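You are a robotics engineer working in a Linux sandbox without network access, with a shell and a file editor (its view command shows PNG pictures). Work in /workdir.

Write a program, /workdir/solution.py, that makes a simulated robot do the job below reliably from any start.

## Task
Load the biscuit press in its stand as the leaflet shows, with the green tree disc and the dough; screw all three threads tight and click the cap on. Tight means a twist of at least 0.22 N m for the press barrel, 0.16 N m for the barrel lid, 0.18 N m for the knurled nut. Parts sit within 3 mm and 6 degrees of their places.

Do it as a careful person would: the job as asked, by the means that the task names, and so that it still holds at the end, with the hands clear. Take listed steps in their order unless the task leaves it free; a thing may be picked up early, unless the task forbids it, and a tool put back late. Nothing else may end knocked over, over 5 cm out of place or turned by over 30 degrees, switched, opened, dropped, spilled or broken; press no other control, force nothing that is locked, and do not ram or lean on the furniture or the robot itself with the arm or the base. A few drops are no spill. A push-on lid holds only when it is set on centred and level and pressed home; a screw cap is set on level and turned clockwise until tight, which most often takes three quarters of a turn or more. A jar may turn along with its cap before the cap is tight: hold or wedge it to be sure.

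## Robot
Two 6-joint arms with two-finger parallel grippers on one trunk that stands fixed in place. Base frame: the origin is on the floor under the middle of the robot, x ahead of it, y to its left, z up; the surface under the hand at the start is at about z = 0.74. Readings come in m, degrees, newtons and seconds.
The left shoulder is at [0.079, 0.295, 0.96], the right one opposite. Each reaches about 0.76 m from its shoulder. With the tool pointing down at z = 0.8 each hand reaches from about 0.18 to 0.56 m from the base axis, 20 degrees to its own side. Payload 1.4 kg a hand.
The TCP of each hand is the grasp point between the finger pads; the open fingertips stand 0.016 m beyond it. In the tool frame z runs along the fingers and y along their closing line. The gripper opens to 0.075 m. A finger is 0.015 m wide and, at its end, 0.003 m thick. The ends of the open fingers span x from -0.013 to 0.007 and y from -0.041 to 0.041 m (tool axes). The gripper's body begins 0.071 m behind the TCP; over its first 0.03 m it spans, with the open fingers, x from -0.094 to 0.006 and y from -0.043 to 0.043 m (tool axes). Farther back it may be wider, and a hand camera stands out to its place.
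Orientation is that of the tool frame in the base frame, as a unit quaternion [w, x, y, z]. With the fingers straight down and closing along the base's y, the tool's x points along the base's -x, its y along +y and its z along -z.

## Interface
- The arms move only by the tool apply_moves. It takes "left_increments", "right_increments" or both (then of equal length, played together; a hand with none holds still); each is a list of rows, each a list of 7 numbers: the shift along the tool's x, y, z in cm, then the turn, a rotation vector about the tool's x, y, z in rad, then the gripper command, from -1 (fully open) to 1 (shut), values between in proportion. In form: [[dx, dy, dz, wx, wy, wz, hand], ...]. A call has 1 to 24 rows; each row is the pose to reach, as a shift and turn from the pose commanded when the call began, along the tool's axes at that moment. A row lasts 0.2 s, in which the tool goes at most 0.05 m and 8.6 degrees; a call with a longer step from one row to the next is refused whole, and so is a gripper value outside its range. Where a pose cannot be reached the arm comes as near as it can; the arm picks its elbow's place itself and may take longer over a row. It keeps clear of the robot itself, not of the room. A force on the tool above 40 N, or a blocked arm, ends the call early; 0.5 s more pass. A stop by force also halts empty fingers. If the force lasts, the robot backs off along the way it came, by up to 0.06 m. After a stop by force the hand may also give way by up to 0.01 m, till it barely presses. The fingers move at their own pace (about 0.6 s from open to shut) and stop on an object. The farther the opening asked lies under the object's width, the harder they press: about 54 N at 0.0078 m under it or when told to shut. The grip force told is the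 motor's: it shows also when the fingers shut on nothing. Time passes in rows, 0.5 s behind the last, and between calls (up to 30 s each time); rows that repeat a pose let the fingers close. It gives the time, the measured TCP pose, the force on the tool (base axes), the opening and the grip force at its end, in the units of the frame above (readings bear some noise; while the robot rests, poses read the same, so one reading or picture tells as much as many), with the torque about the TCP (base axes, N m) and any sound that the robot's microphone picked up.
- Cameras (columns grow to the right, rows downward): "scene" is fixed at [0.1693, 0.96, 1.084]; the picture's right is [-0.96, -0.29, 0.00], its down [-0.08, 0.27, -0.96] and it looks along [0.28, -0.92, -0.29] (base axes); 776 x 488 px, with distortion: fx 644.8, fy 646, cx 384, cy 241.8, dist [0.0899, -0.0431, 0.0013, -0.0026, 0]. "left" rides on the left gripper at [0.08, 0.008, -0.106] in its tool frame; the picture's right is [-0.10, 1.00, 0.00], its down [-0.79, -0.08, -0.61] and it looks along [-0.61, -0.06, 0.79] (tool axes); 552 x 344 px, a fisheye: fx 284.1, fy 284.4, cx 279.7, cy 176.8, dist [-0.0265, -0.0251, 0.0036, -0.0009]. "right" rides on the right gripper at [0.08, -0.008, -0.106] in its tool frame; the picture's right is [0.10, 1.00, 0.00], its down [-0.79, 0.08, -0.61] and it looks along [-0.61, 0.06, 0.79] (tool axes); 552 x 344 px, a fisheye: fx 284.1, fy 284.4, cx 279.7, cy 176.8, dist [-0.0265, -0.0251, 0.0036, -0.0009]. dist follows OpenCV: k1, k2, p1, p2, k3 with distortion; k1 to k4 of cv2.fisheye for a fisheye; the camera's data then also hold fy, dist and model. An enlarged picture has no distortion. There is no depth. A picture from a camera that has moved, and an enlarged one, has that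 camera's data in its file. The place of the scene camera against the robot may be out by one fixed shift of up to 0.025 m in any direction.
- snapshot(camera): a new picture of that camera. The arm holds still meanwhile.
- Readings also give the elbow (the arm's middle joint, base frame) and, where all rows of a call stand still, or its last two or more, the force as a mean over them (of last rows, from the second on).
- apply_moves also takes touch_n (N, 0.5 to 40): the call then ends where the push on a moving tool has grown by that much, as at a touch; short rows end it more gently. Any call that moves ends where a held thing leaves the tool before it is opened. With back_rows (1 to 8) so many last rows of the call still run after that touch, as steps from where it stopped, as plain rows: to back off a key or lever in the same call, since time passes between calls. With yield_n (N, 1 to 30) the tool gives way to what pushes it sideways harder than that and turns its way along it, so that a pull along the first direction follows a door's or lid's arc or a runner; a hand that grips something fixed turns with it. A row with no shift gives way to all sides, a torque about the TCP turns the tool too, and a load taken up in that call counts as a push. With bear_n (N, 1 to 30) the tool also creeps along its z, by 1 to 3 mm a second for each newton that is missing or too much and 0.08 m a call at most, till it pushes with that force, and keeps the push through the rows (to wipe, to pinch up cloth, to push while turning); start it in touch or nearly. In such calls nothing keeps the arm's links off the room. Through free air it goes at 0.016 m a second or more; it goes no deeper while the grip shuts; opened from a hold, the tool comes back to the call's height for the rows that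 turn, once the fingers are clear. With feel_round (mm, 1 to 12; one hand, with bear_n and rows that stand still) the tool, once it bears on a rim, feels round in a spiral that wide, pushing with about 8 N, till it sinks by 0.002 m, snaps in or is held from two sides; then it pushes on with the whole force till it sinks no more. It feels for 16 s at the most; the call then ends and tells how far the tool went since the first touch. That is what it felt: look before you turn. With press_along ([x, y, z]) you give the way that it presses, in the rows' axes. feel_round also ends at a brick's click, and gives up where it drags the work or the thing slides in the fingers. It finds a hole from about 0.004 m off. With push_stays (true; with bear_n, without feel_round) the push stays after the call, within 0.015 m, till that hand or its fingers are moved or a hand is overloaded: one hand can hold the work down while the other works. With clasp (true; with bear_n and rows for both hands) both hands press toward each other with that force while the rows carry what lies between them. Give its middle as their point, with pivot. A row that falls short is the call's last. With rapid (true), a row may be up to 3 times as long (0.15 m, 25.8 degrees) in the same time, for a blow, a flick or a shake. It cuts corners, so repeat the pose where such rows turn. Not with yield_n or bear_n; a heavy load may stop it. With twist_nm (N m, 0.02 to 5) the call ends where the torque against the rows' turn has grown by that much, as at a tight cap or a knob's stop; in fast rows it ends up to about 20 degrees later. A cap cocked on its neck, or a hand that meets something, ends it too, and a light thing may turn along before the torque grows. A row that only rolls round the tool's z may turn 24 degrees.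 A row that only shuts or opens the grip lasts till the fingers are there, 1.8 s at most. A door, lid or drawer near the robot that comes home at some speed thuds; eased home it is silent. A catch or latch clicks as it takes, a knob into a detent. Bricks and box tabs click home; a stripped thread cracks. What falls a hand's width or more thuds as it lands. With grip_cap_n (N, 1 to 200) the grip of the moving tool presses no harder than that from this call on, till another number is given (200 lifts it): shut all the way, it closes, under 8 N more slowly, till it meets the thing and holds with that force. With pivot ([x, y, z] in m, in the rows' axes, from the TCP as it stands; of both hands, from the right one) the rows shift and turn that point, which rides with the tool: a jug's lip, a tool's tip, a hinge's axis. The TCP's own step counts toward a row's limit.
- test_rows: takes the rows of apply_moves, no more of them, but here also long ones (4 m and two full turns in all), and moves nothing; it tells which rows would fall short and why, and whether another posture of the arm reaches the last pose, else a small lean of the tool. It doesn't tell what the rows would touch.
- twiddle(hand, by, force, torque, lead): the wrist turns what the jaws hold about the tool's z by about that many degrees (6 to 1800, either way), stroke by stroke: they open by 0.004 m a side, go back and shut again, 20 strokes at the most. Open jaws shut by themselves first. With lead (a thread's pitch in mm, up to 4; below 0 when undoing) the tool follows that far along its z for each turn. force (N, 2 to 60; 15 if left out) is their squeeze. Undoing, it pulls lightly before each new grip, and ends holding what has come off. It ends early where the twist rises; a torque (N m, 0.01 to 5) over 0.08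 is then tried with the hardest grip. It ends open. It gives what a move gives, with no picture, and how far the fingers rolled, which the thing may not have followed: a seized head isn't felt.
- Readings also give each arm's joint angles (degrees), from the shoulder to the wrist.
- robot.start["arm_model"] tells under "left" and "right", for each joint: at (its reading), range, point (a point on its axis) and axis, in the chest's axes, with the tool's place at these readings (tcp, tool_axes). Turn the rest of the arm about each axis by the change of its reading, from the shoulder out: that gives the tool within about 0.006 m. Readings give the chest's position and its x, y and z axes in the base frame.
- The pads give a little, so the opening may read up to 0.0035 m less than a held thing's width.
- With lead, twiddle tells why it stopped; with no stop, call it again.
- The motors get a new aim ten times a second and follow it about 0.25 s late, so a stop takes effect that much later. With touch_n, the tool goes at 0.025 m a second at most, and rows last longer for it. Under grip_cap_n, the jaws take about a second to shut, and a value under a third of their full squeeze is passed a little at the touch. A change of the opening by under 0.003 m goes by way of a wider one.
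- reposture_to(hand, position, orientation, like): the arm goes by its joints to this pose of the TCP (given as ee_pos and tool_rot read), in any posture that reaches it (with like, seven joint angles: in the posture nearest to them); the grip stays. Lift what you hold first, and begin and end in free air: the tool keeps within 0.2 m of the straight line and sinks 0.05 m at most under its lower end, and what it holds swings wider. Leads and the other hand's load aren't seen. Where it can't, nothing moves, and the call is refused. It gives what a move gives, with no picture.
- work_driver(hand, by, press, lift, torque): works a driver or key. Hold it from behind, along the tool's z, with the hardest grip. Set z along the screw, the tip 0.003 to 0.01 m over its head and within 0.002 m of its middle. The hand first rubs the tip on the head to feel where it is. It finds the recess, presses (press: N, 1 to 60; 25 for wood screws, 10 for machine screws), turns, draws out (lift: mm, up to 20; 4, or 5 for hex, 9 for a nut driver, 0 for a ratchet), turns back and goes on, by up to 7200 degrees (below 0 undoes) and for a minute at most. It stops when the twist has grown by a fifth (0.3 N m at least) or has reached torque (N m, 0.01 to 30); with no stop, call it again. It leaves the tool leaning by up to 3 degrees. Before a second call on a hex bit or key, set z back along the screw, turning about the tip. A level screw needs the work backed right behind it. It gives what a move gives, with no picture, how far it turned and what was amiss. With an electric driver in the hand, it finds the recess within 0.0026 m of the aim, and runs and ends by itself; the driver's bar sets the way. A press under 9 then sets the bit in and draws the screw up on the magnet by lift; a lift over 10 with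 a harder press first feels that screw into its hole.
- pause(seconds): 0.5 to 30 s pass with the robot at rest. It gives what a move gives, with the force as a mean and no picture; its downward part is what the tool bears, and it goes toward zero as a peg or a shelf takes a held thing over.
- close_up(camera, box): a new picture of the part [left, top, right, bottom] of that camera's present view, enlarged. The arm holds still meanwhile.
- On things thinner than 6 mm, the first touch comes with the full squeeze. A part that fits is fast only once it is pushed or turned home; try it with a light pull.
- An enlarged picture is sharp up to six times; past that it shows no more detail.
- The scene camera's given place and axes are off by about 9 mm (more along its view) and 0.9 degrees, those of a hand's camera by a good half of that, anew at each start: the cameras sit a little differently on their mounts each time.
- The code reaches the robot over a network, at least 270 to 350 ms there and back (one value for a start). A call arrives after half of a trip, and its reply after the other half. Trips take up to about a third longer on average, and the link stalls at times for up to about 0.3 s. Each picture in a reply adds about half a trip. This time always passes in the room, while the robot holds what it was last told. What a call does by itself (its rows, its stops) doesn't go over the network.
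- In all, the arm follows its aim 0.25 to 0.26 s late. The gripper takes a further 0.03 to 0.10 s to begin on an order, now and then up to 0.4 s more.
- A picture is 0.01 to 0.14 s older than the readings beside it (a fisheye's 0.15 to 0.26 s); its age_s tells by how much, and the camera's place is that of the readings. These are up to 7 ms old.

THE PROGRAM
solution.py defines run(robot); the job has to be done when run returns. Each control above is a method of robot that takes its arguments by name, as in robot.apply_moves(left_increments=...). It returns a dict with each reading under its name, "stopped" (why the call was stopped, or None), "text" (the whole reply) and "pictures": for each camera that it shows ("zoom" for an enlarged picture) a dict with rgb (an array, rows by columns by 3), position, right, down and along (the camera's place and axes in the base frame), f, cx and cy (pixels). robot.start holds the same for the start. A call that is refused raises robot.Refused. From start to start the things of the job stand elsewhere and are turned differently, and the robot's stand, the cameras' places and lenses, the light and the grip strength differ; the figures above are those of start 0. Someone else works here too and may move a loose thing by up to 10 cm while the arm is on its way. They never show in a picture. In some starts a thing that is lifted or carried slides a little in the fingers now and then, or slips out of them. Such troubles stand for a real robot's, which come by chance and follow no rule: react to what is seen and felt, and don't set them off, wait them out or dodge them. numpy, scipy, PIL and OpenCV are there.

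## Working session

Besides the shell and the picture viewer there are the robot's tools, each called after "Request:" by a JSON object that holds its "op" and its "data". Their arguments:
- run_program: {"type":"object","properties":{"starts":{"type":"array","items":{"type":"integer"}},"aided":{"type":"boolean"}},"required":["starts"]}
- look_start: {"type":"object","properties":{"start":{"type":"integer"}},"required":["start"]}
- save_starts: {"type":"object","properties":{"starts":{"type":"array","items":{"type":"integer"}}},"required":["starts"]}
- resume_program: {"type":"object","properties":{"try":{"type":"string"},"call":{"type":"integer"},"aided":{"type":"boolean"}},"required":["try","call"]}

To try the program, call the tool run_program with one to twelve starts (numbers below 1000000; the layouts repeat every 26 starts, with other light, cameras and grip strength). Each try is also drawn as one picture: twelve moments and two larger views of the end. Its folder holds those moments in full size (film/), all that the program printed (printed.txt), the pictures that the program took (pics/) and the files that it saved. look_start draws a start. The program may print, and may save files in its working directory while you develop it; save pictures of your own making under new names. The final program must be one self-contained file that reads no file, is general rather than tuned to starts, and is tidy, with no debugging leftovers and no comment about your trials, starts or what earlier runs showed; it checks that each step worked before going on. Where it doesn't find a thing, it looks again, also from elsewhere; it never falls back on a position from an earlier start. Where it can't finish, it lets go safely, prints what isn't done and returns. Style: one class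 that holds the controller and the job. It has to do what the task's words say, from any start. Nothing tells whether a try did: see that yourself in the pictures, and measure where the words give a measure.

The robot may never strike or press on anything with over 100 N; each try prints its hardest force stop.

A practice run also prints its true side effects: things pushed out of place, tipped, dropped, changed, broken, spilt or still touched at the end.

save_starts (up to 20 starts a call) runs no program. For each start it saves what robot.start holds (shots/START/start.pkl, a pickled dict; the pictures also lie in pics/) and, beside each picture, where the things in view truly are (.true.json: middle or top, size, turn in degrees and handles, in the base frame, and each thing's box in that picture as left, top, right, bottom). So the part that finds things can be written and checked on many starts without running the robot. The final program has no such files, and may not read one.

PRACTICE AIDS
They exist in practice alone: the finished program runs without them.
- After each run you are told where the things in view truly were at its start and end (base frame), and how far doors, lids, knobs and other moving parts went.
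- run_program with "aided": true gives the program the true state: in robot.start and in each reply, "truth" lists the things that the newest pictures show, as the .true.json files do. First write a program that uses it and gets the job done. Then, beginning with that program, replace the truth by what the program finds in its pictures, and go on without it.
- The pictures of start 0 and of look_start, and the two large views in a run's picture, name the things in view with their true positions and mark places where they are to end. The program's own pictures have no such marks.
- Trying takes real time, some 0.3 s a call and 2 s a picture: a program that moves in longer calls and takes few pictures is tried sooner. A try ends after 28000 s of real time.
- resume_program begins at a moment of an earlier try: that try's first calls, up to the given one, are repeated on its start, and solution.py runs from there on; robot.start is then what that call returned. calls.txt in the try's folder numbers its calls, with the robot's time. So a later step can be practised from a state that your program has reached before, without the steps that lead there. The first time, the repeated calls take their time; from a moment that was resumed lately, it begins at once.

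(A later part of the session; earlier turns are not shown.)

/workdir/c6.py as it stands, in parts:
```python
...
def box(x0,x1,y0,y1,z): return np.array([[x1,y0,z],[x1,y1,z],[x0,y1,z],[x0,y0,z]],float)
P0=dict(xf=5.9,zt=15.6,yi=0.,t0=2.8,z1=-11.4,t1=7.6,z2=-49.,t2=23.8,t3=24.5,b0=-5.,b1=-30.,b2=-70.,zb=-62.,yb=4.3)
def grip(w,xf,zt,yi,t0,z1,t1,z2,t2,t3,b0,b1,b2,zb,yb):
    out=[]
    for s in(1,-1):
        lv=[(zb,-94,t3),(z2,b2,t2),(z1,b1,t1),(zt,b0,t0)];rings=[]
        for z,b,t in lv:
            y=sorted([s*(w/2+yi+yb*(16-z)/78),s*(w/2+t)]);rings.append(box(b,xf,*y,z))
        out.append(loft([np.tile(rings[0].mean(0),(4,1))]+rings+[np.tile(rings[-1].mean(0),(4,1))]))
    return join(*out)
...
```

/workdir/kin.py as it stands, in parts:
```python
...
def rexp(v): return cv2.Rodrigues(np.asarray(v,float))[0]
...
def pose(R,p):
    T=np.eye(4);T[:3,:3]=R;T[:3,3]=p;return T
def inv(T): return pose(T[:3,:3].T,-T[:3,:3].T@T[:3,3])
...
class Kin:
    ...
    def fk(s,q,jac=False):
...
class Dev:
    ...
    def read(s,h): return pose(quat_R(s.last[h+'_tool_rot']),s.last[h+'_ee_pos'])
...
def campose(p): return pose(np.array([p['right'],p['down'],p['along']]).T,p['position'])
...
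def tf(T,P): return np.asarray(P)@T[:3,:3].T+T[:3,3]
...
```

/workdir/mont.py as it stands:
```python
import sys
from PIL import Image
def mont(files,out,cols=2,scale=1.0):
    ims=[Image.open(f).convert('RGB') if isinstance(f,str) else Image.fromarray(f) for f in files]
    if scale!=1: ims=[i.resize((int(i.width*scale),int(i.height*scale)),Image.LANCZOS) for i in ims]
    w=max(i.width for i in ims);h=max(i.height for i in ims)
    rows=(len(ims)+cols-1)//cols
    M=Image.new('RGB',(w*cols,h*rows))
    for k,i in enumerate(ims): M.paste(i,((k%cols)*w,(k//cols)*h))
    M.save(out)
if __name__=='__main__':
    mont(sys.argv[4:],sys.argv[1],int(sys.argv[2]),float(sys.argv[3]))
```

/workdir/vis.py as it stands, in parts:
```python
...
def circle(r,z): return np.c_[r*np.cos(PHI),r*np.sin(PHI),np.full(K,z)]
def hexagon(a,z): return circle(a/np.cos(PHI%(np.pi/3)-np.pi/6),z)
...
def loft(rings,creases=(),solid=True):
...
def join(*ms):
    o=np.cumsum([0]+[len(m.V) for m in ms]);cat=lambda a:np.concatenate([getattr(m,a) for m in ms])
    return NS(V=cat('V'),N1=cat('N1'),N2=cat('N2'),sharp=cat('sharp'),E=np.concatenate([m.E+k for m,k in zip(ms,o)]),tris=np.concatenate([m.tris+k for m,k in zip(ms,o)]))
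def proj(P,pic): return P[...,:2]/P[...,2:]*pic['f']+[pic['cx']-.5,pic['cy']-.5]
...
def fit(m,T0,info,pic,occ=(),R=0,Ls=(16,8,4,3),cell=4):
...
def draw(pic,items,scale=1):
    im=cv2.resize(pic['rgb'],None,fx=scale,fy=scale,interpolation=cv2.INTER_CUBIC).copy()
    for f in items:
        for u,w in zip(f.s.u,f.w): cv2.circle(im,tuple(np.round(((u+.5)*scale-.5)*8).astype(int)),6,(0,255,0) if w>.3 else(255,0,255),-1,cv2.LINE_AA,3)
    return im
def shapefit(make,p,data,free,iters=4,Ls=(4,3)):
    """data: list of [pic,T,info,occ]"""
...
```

View /workdir/v/a.png

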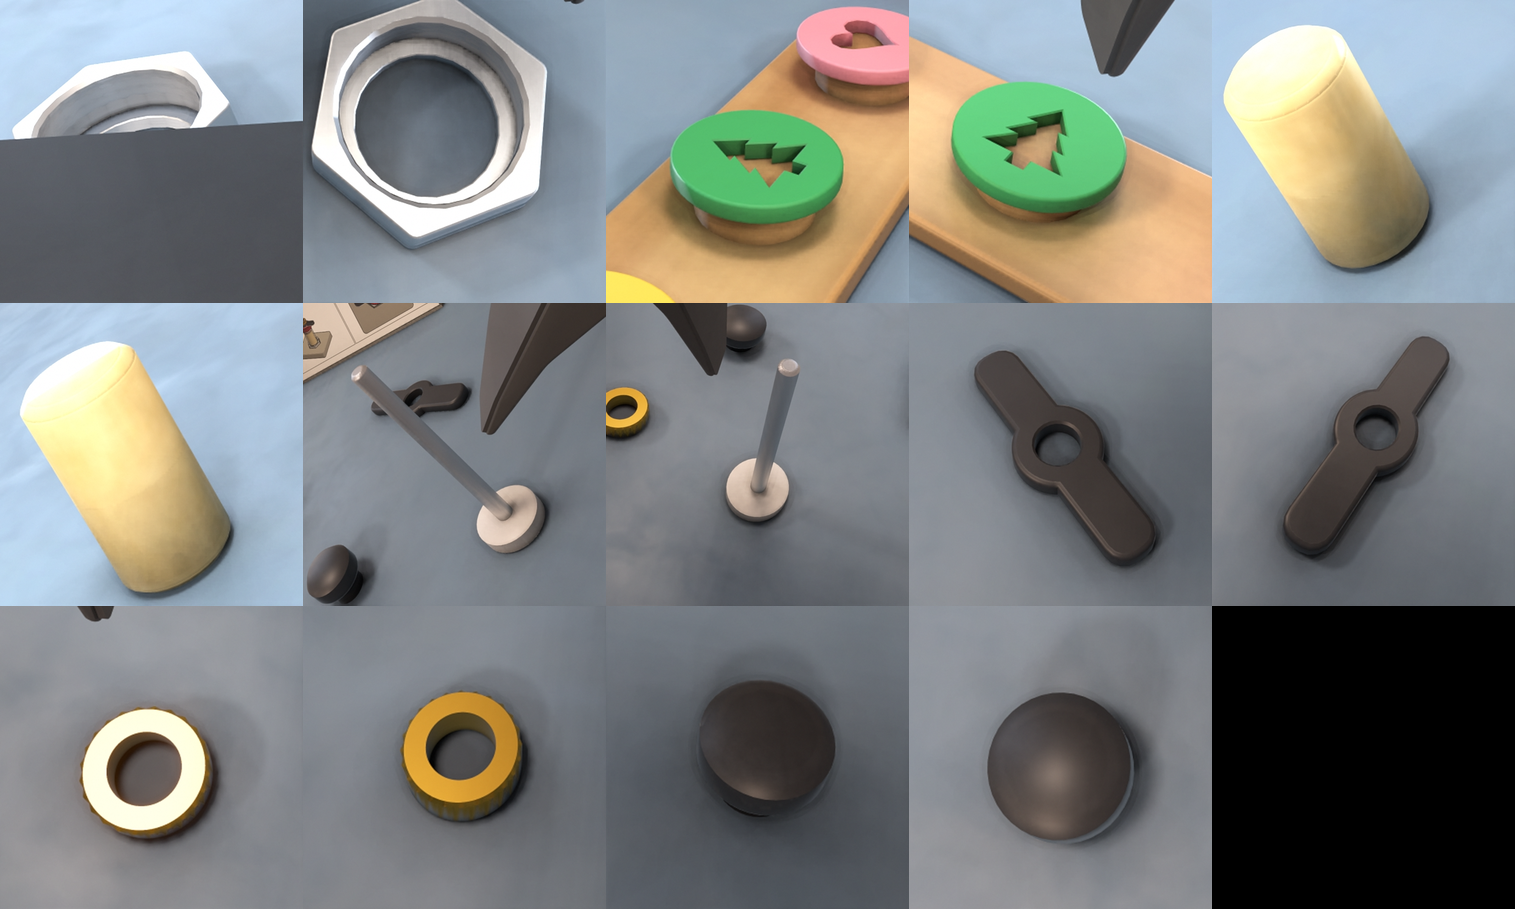

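```bash
cd /workdir; cat > shapes.py <<'E'
from vis import *
def turned(prof,creases=(),solid=True): return loft([circle(r,z) for r,z in prof],creases,solid)
def ring(a=28.,c0=1.2,z0=1.8,ct=.4,rb=23.2,c=1.5,cz=1.8,zl=4.,rl=19.,h=18):
    return loft([circle(rl,zl),circle(rl,0),hexagon(a-c0,0),hexagon(a,z0),hexagon(a,h-ct),hexagon(a-ct,h),circle(rb+c,h),circle(rb,h-cz),circle(rb,zl),circle(rl,zl),circle(rl,0)],creases=(5,6,7,9))
def disc(r=22.5,h=5.,b=.4): return turned([(0,0),(r-b,0),(r,b),(r,h-b),(r-b,h),(0,h)])
def roll(r=18.,h=65.,b=2.,bz=3.): return turned([(0,0),(r-b,0),(r,bz),(r,h-bz),(r-b,h),(0,h)])
def barrel(r=22.,ri=20.,h=90.,rb=22.8,z0=66.,z1=72.): return join(turned([(r,z0),(rb,z0),(rb,z1),(r,z1)],(1,2)),turned([(ri,0),(r,0),(r,h),(ri,h)],solid=False))
def lid(r=27.3,h1=14.,b=1.,h2=16.,rn=9.,h=35.,bn=.8,rh=5.7,b0=.5): return turned([(0,0),(r-b0,0),(r,b0),(r,h1),(r-b,h2),(rn,h2),(rn,h-bn),(rn-bn,h),(rh,h),(rh,h2),(0,h2)],(8,))
def plunger(r=19.4,h1=10.,b=.5,b0=1.,rr=5.,h=135.,c=1.,cz=1.5): return turned([(0,0),(r-b0,0),(r,b0),(r,h1-b),(r-b,h1),(rr,h1),(rr,h-cz),(rr-c,h),(0,h)])
def nut(r=15.8,h=12.,b=.8,rh=9.5): return turned([(rh,h),(rh,0),(r-b,0),(r,b),(r,h-b),(r-b,h),(rh,h),(rh,0)],(5,6))
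def cap(rs=12.,z1=11.,r1=17.,z2=13.,r=19.,z3=20.,r4=14.,z4=24.,h=26.): return turned([(0,0),(rs,0),(rs,z1),(r1,z1),(r,z2),(r,z3),(r4,z4),(0,h)])
def barline(L,w,rc,R,z):
    t=np.linspace(0,np.pi/2,8);a=np.linspace(np.arcsin(w/R),np.pi/2-.04,10)
    q=np.r_[np.c_[L-rc+rc*np.cos(t),w-rc+rc*np.sin(t)],np.c_[R*np.cos(a),R*np.sin(a)]];hf=np.r_[q,q[::-1]*[-1,1]];return np.c_[np.r_[hf,-hf],np.full(72,z)]
def bar(L=55.,w=10.,rc=8.,R=19.,h=9.,b=1.,rh=9.8): return loft([circle(rh,h),circle(rh,0),barline(L-b,w-b,rc-b,R-b,0),barline(L,w,rc,R,b),barline(L,w,rc,R,h-b),barline(L-b,w-b,rc-b,R-b,h),circle(rh,h),circle(rh,0)],(6,))
E
cat > c7.py <<'E'
from shapes import *
import glob,json,inspect,sys
from PIL import Image
from mont import mont
st=pickle.load(open('runs/008_start0/start.pkl','rb'));tr={t['name']:t for t in st['truth']};M=pickle.load(open('mounts.pkl','rb'))
off={'left':np.radians([ 0.18,0.02,-0.11,0.97,1.3,0.02]),'right':np.radians([-0.36,0.11,0.39,-0.1,-1.02,-1.8])};Kn={h:Kin(st,h) for h in off}
pics=[]
for f in glob.glob('runs/008*/*_*.pkl')+glob.glob('runs/007_start0/st_*.pkl'):
    z=pickle.load(open(f,'rb'));h=z['hand'];z['X']=M[('runs/007_start0',h)];z['C']=Kn[h].fk(z['q']+off[h])@z['X'];z['file']=f;pics.append(z)
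for f in glob.glob('runs/003_start0/pics/*zoom.json'):
    z=json.load(open(f));z['rgb']=np.array(Image.open(f[:-4]+'png').convert('RGB'));z['C']=campose(z);z['file']=f;pics.append(z)
ims=[]
for name in ['disc ring','tree disc','chilled dough roll','press barrel','barrel lid','press plunger','finger bar','knurled nut','push cap']:
    n=name.split()[-1];mk=globals()[n];p={k:v.default for k,v in inspect.signature(mk).parameters.items()};t=tr[name];data=[]
    S=pose(rexp([0,0,np.radians(t['yaw'])]),[*t['centre'][:2],t['foot_top_z'][0]])
    for z in pics:
        T=inv(z['C'])@S;u=proj(tf(inv(z['C']),t['centre']),z);H,W=z['rgb'].shape[:2]
        if not(T[2,3]>.05 and 40<u[0]<W-40 and 40<u[1]<H-40): continue
        info=np.diag(1/np.r_[[.01]*3,[.006]*3]**2) if 'X' in z else np.diag(1/np.r_[[.03]*3,[.02]*3]**2)
        try: f=fit(mk(),T,info,z,R=30 if 'X' in z else 110,Ls=(12,8,6))
        except Exception: continue
        if f.score>.38: data.append([z,f.T,info,()])
    print(n,len(data));so=sys.stdout;sys.stdout=None
    fr=[k for k in p if k not in('a','r','L')]
    p,fs=shapefit(mk,p,data,fr,5,Ls=(8,));p,fs=shapefit(mk,p,data,fr,8);sys.stdout=so;print(p,np.round([f.score for f in fs],2))
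    print('  scale',np.round([np.linalg.norm((inv(d[0]['C'])@S)[:3,3])/np.linalg.norm(f.T[:3,3]) for d,f in zip(data,fs) if 'X' in d[0]],3))
    for sel in(lambda d:'X' in d[0],lambda d:'X' not in d[0]):
        c=[(d[0]['f']/f.T[2,3]*f.score,i) for i,(d,f) in enumerate(zip(data,fs)) if sel(d)]
        if c:
            i=max(c)[1];im=draw(data[i][0],[fs[i]],2);lo=np.maximum(0,fs[i].s.u.min(0)*2-20).astype(int);hi=(fs[i].s.u.max(0)*2+20).astype(int);im=im[lo[1]:hi[1],lo[0]:hi[0]];k=330/max(im.shape);ims.append(cv2.resize(im,None,fx=k,fy=k,interpolation=cv2.INTER_AREA))
mont(ims,'v/a.png',5)
E
python3 c7.py
```

```text
ring 5
{'a': 28.0, 'c0': 0.13, 'z0': 2.44, 'ct': -0.01, 'rb': 23.41, 'c': 1.31, 'cz': 1.1, 'zl': 4.14, 'rl': 19.11, 'h': 17.82} [0.48 0.52 0.49 0.47 0.65]
  scale [0.987 1.    1.01  0.991]
disc 7
{'r': 22.5, 'h': 5.14, 'b': 0.65} [0.68 0.67 0.09 0.72 0.69 0.71 0.81]
  scale [0.99  1.005 1.007 1.012 0.998 1.   ]
roll 2
{'r': 18.0, 'h': 67.04, 'b': 2.77, 'bz': 2.87} [0.72 0.72]
  scale [1.003 0.982]
barrel 10
{'r': 22.0, 'ri': 20.0, 'h': 89.27, 'rb': 22.56, 'z0': 64.55, 'z1': 70.53} [0.45 0.55 0.4  0.52 0.61 0.44 0.4  0.43 0.48 0.57]
  scale [0.991 1.042 1.022 1.04  1.047 1.034 0.984 0.996 0.98 ]
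lid 11
{'r': 27.3, 'h1': 12.68, 'b': 0.87, 'h2': 14.55, 'rn': 8.78, 'h': 34.94, 'bn': 1.07, 'rh': 5.3, 'b0': -0.14} [0.83 0.84 0.63 0.8  0.85 0.47 0.79 0.85 0.73 0.84 0.75]
  scale [1.004 1.003 0.999 1.003 0.999 1.004 0.999 1.003 1.004 1.004]
plunger 7
{'r': 19.4, 'h1': 13.64, 'b': 1.72, 'b0': 3.99, 'rr': 4.97, 'h': 138.18, 'c': 1.35, 'cz': 3.16} [0.68 0.82 0.61 0.79 0.78 0.73 0.62]
  scale [1.012 0.986 0.996 0.992 0.996 0.996]
bar 7
{'L': 55.0, 'w': 10.78, 'rc': 8.97, 'R': 18.77, 'h': 7.25, 'b': 0.31, 'rh': 9.54} [0.61 0.68 0.75 0.87 0.84 0.81 0.5 ]
  scale [0.999 0.996 0.997 0.999 1.    0.997]
nut 6
{'r': 15.8, 'h': 11.11, 'b': 0.87, 'rh': 9.18} [0.59 0.7  0.58 0.63 0.69 0.69]
  scale [1.031 1.015 1.026 1.021 1.028 1.024]
cap 16
{'rs': 11.86, 'z1': 11.92, 'r1': 17.85, 'z2': 14.26, 'r': 19.0, 'z3': 22.25, 'r4': 15.0, 'z4': 26.38, 'h': 26.0} [0.8  0.79 0.72 0.63 0.53 0.77 0.75 0.78 0.67 0.53 0.78 0.72 0.78 0.79 0.8  0.65]
  scale [0.997 0.996 0.998 0.985 0.995 0.999 0.992 0.994 0.996 0.999 0.996 0.992 0.991 0.987 0.985]
```

View /workdir/v/a.png

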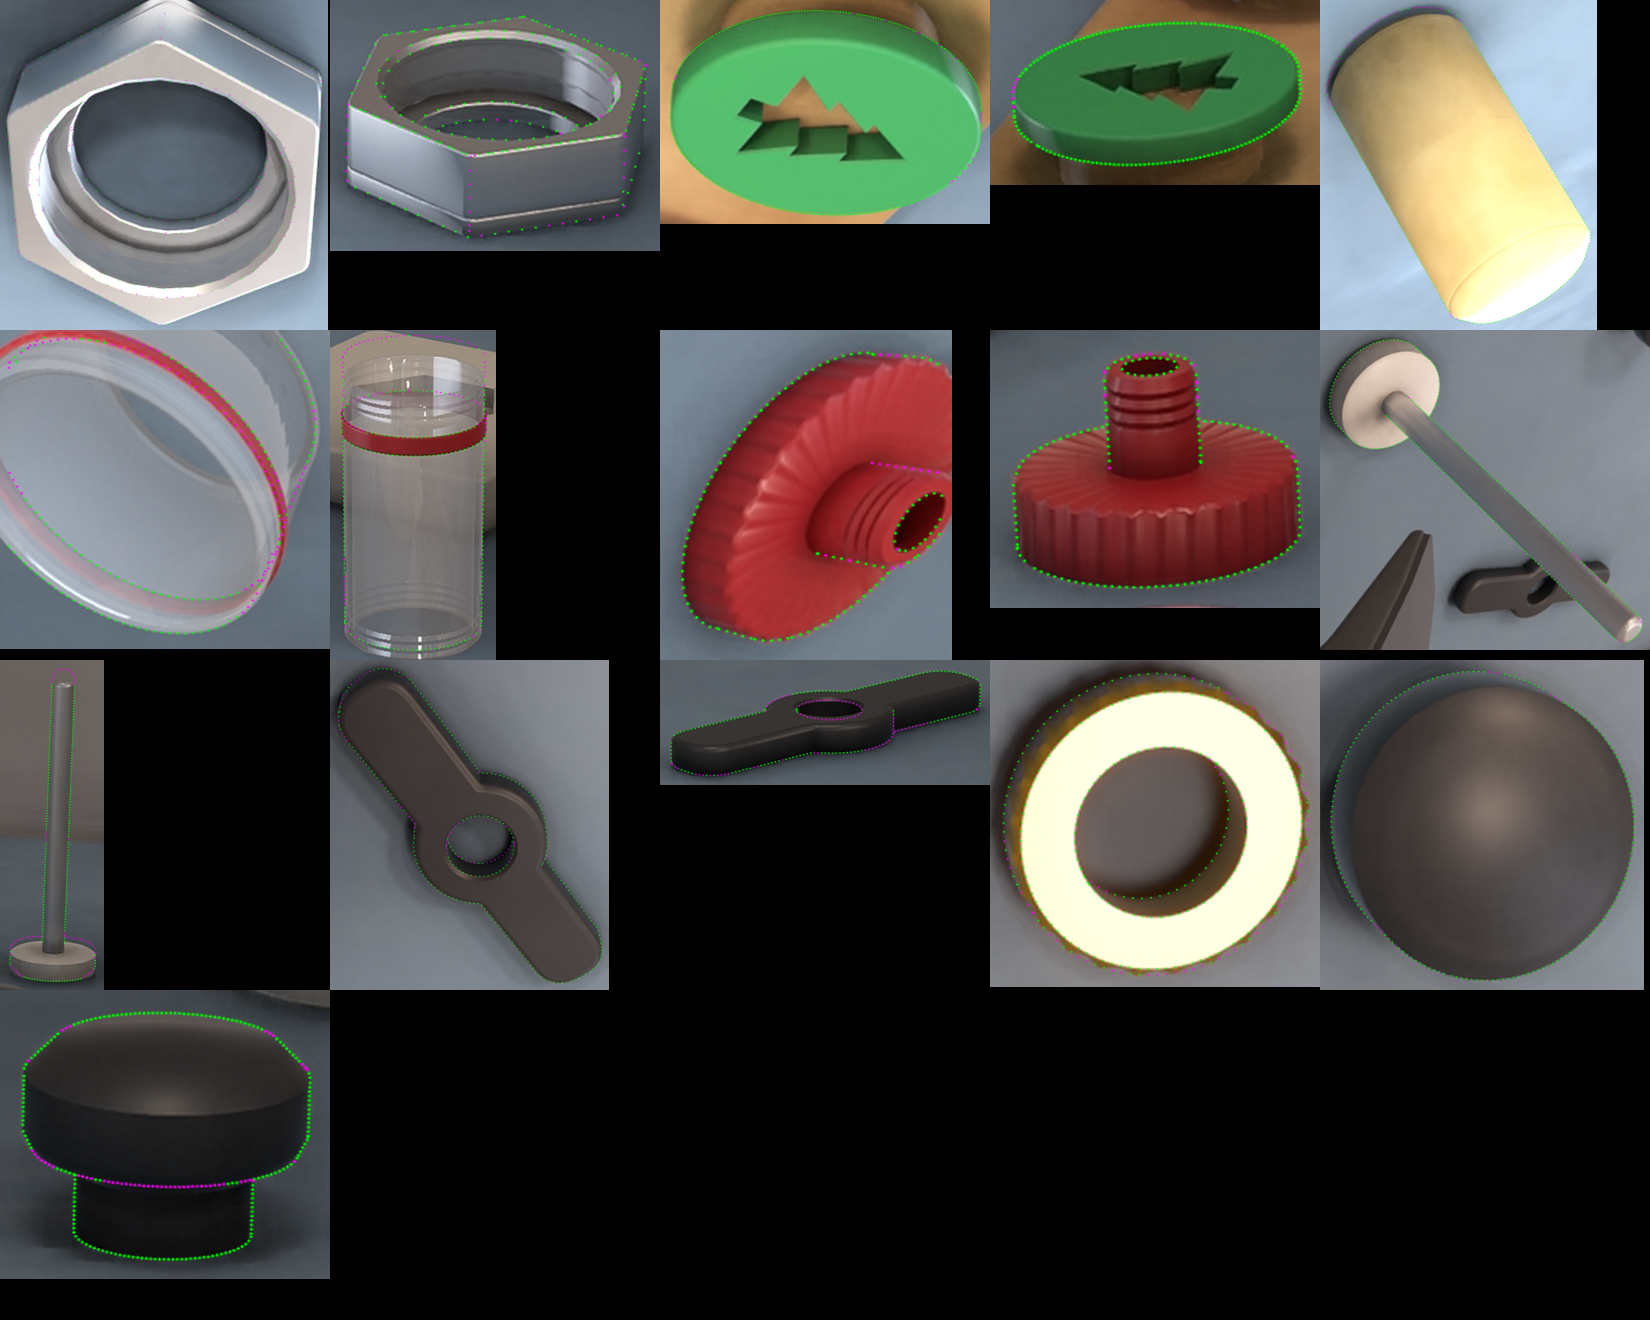

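```bash
cd /workdir
python3 - <<'E'
from kin import *
def hit(s,u,z):
    p=pickle.load(open(f'shots/{s}/start.pkl','rb'))['pictures']['scene']
    n=cv2.undistortPoints(np.array([[u]],float),np.array([[p['f'],0,p['cx']],[0,p['fy'],p['cy']],[0,0,1]]),p['dist'])[0,0]
    d=p['right']*n[0]+p['down']*n[1]+p['along'];return (p['position']+d*(z-p['position'][2])/d[2]).round(3)
for z in(.88,.893,.9):
    print(z,hit(0,(572,277),z),hit(0,(583,150),z),hit(1,(367/.7,252/.7),z),hit(13,(256/.7,289/.7),z),hit(7,(396/.7,(808-682)/.7),z),hit(7,(393/.7,(976-682)/.7),z))
print(hit(0,(568,381),.82),hit(0,(568,381),.813),hit(1,(366/.7,322/.7),.82),hit(1,(366/.7,322/.7),.813))
for s in(0,1,5):
  st=pickle.load(open(f'shots/{s}/start.pkl','rb'))
  for h in('left','right'):
    K=Kin(st,h);print([ (K.fk(np.radians(q))[:3,3]*1e3).round(1) for q in([0,0,90,90,90,0],[0,0,90,0,90,0],[0,90,0,0,90,0],[0,0,90,0,180,0],[0,0,90,0,90,90])])
E
cat > c6b.py <<'E'
s=open('c6.py').read()
s=s.replace("zb=-62.,yb=4.3)","zb=-62.,yb=4.,z3=2.,y3=0.,y1=.8)").replace("zb,yb):","zb,yb,z3,y3,y1):")
s=s.replace("lv=[(zb,-94,t3),(z2,b2,t2),(z1,b1,t1),(zt,b0,t0)]","k=(z3-z1)/(zt-z1);lv=[(zb,-94,t3,yb),(z2,b2,t2,y1+(yb-y1)*(z2-z1)/(zb-z1)),(z1,b1,t1,y1),(z3,b1+(b0-b1)*k,t1+(t0-t1)*k,y3),(zt,b0,t0,yi)]").replace("for z,b,t in lv","for z,b,t,yy in lv").replace("yi+yb*(16-z)/78","yy")
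exec(s)
E
python3 c6b.py
```

```text
0.88 [0.167 0.366 0.88 ] [ 0.165 -0.447  0.88 ] [0.164 0.444 0.88 ] [0.164 0.428 0.88 ] [ 0.139 -0.454  0.88 ] [0.17 0.48 0.88]
0.893 [0.167 0.404 0.893] [ 0.165 -0.357  0.893] [0.158 0.471 0.893] [0.154 0.44  0.893] [ 0.142 -0.405  0.893] [0.172 0.498 0.893]
0.9 [0.167 0.424 0.9  ] [ 0.165 -0.309  0.9  ] [0.154 0.486 0.9  ] [0.149 0.447 0.9  ] [ 0.143 -0.379  0.9  ] [0.173 0.508 0.9  ]
[0.164 0.454 0.82 ] [0.164 0.441 0.813] [0.157 0.463 0.82 ] [0.159 0.453 0.813]
[array([ 281. ,  300. , 1043.8]), array([ 565.3,  300. , 1240.1]), array([829.4, 299.9, 976.2]), array([ 399.1,  466.2, 1240.1]), array([ 565.3,  256. , 1284.1])]
[array([ 281. , -300. , 1043.7]), array([ 565.2, -300. , 1240. ]), array([ 829.2, -300. ,  976. ]), array([ 399. , -466.3, 1240. ]), array([ 565.2, -255.9, 1283.9])]
[array([ 281. ,  300. , 1043.7]), array([ 565.4,  300. , 1240. ]), array([829.5, 300.1, 976. ]), array([ 399.1,  466.3, 1240. ]), array([ 565.4,  256.1, 1284. ])]
[array([ 281. , -300. , 1043.7]), array([ 565.3, -300. , 1240.1]), array([ 829.4, -300. ,  976. ]), array([ 399.1, -466.2, 1240.1]), array([ 565.3, -256. , 1284. ])]
[array([ 281.1,  300. , 1043.7]), array([ 565.3,  300. , 1240.1]), array([829.4, 300.1, 976.2]), array([ 399.1,  466.3, 1240.1]), array([ 565.3,  256.2, 1284.2])]
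[array([ 281. , -300. , 1043.7]), array([ 565.3, -300. , 1240. ]), array([ 829.4, -300. ,  976.2]), array([ 399.1, -466.3, 1240. ]), array([ 565.3, -255.9, 1284.1])]
{'xf': 6.08, 'zt': 15.49, 'yi': -0.02, 't0': 2.64, 'z1': -11.74, 't1': 7.54, 'z2': -50.38, 't2': 23.73, 't3': 24.57, 'b0': -5.25, 'b1': -29.83, 'b2': -64.47, 'zb': -62.0, 'yb': 3.91, 'z3': 1.71, 'y3': -0.0, 'y1': 0.83} [0.65 0.72 0.62 0.66 0.67 0.67 0.58 0.59 0.46 0.63 0.59 0.55 0.19 0.07 0.22 0.4  0.37 0.23] [0.0751, 0.0381, 0.0081, 0.0746, 0.0374, 0.0086]
[ 0.12 -0.36  0.66  0.    0.    0.12]
[ 0.08  0.74 -0.74  0.   -0.13  0.18]
[ 0.54  0.58 -1.01 -0.   -0.1   0.22]
[ 0.27  0.36 -0.45 -0.02  0.08 -0.33]
[-0.69 -1.53  1.12 -0.    0.09  0.03]
[-0.49  0.63  0.   -0.01  0.08 -0.09]
```

```bash
cd /workdir && ls && cat kin.py && nproc && free -g
```

```text
c1.py
c2.py
c3.py
c4.py
c5.py
c6.py
c6b.py
c7.py
cal1.pkl
kin.py
mont.py
mounts.pkl
pics
runs
shapes.py
shots
solution.py
start0
v
vis.py
import time, pickle
import numpy as np
import cv2
from scipy.spatial.transform import Rotation as Rot
def quat_R(q): return Rot.from_quat([q[1],q[2],q[3],q[0]]).as_matrix()
def R_quat(R):
    x,y,z,w=Rot.from_matrix(R).as_quat(); return [float(w),float(x),float(y),float(z)]
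def rexp(v): return cv2.Rodrigues(np.asarray(v,float))[0]
def rlog(R): return Rot.from_matrix(R).as_rotvec()
def pose(R,p):
    T=np.eye(4);T[:3,:3]=R;T[:3,3]=p;return T
def inv(T): return pose(T[:3,:3].T,-T[:3,:3].T@T[:3,3])
def toolR(az,pitch):
    return rexp([0,0,np.radians(az)])@rexp([0,-np.radians(pitch),0])@np.diag([-1.,1,-1])
J=[0,1,3,4,5,6]
class Kin:
    def __init__(s,start,hand):
        m=start['arm_model'][hand]; c=np.array([0,0,0.96])
        s.at=np.radians(m['at'])[J]; s.rng=np.radians(m['range'])[J]
        s.pt=np.array(m['point'])[J]+c; s.ax=np.array(m['axis'])[J]; s.ax/=np.linalg.norm(s.ax,axis=1)[:,None]
        U,_,V=np.linalg.svd(np.array(m['tool_axes']).T)
        s.T0=pose(U@V,np.array(m['tcp'])+c)
    def fk(s,q,jac=False):
        T=np.eye(4);A=[];P=[]
        for i in range(6):
            A.append(T[:3,:3]@s.ax[i]);P.append(T[:3,:3]@s.pt[i]+T[:3,3])
            R=rexp(s.ax[i]*(q[i]-s.at[i]));T=T@pose(R,s.pt[i]-R@s.pt[i])
        T=T@s.T0
        if not jac: return T
        A=np.array(A);P=np.array(P)
        return T,np.vstack([np.cross(A,T[:3,3]-P).T,A.T])
    def ik(s,T,q):
        q=np.array(q,float)
        for _ in range(60):
            F,Jm=s.fk(q,True);e=np.r_[T[:3,3]-F[:3,3],rlog(T[:3,:3]@F[:3,:3].T)]
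            if np.abs(e).max()<1e-6: break
            d=np.linalg.solve(Jm.T@Jm+1e-5*np.eye(6),Jm.T@e);q=np.clip(q+d*min(1,.3/np.abs(d).max()),s.rng[:,0],s.rng[:,1])
        return q,np.abs(e).max()
class Dev:
    def __init__(s,robot):
        s.r=robot;s.last=robot.start;s.log=[]
        s.K={h:Kin(robot.start,h) for h in('left','right')}
        s.cmd={h:s.read(h) for h in s.K}
    def read(s,h): return pose(quat_R(s.last[h+'_tool_rot']),s.last[h+'_ee_pos'])
    def q(s,h): return np.radians(s.last[h+'_joint angles'])[J]
    def rows(s,h,Ts,g=-1,**kw):
        C=s.cmd[h];rows=[]
        for T in Ts:
            D=inv(C)@T;rows.append([float(x) for x in np.r_[D[:3,3]*100,rlog(D[:3,:3]),g]])
        s.last=s.r.apply_moves(**{h+'_increments':rows},**kw);s.cmd[h]=Ts[-1];return s.last
    def move(s,h,T,g=-1,v=.04,w=7,hold=0,**kw):
        C=s.cmd[h];d=T[:3,3]-C[:3,3];r=rlog(T[:3,:3]@C[:3,:3].T)
        n=int(max(1,np.ceil(np.linalg.norm(d)/v),np.ceil(np.degrees(np.linalg.norm(r))/w)))
        Ts=[pose(rexp(r*k/n)@C[:3,:3],C[:3,3]+d*k/n) for k in range(1,n+1)]+[T]*hold
        for i in range(0,len(Ts),24): s.rows(h,Ts[i:i+24],g,**kw)
        return s.last
    def rep(s,h,tag=''):
        qc,e=s.K[h].ik(s.cmd[h],s.q(h));qr,_=s.K[h].ik(s.read(h),s.q(h))
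        print(tag,'t',s.last['time'],'dp',((s.read(h)-s.cmd[h])[:3,3]*1e3).round(1),'dq',np.degrees(qr-qc).round(2),'q',np.degrees(qr).round(1),'F',s.last[h+'_force'],s.last[h+'_ft_torque'],s.last['stopped'] or '', 'IKERR' if e>1e-4 else '')
np.set_printoptions(suppress=True,linewidth=200)
def campose(p): return pose(np.array([p['right'],p['down'],p['along']]).T,p['position'])
def fisheye(P,pic):
    P=np.atleast_2d(P);r=np.hypot(P[:,0],P[:,1]);t=np.arctan2(r,P[:,2]);k=pic['dist']
    td=t*(1+k[0]*t**2+k[1]*t**4+k[2]*t**6+k[3]*t**8)/np.maximum(r,1e-9)
    return np.c_[pic['cx']+pic['f']*td*P[:,0],pic['cy']+pic['fy']*td*P[:,1]]
def tf(T,P): return np.asarray(P)@T[:3,:3].T+T[:3,3]
class Dev2(Dev):
    def __init__(s,robot):
        super().__init__(robot);s.X={h:inv(s.read(h))@campose(robot.start['pictures'][h]) for h in s.K};s.n=0
    def jmove(s,h,q,g=-1):
        K=s.K[h];q0,_=K.ik(s.cmd[h],s.q(h));n=1
        while True:
            Ts=[K.fk(q0+(q-q0)*k/n) for k in range(n+1)]
            if all(np.linalg.norm(a[:3,3]-b[:3,3])<.045 and np.linalg.norm(rlog(a[:3,:3].T@b[:3,:3]))<.135 for a,b in zip(Ts,Ts[1:])): break
            n+=1
        Ts=Ts[1:]+[Ts[-1]]
        for i in range(0,len(Ts),24): s.rows(h,Ts[i:i+24],g)
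    def shot(s,h,box,tag):
        r=s.r.close_up(camera=h,box=[int(max(0,box[0])),int(max(0,box[1])),int(min(551,box[2])),int(min(343,box[3]))])
        z=dict(r['pictures']['zoom']);z.update(hand=h,q=s.q(h),T=s.read(h),width=s.last[h+'_grip_width'],box=box,truth=r.get('truth'),cmd=s.cmd[h])
        pickle.dump(z,open('%s_%s_%03d.pkl'%(tag,h,s.n),'wb'));s.n+=1;return z
    def look(s,h,p,rad,tag):
        c=tf(inv(s.read(h)@s.X[h]),p);u=fisheye(c,s.r.start['pictures'][h])[0];w=284*(np.arcsin(min(.9,rad/np.linalg.norm(c)))+.09)
        return s.shot(h,[u[0]-w,u[1]-w,u[0]+w,u[1]+w],tag)
2
               total        used        free      shared  buff/cache   available
Mem:               3           0           3           0           0           3
Swap:              0           0           0
```

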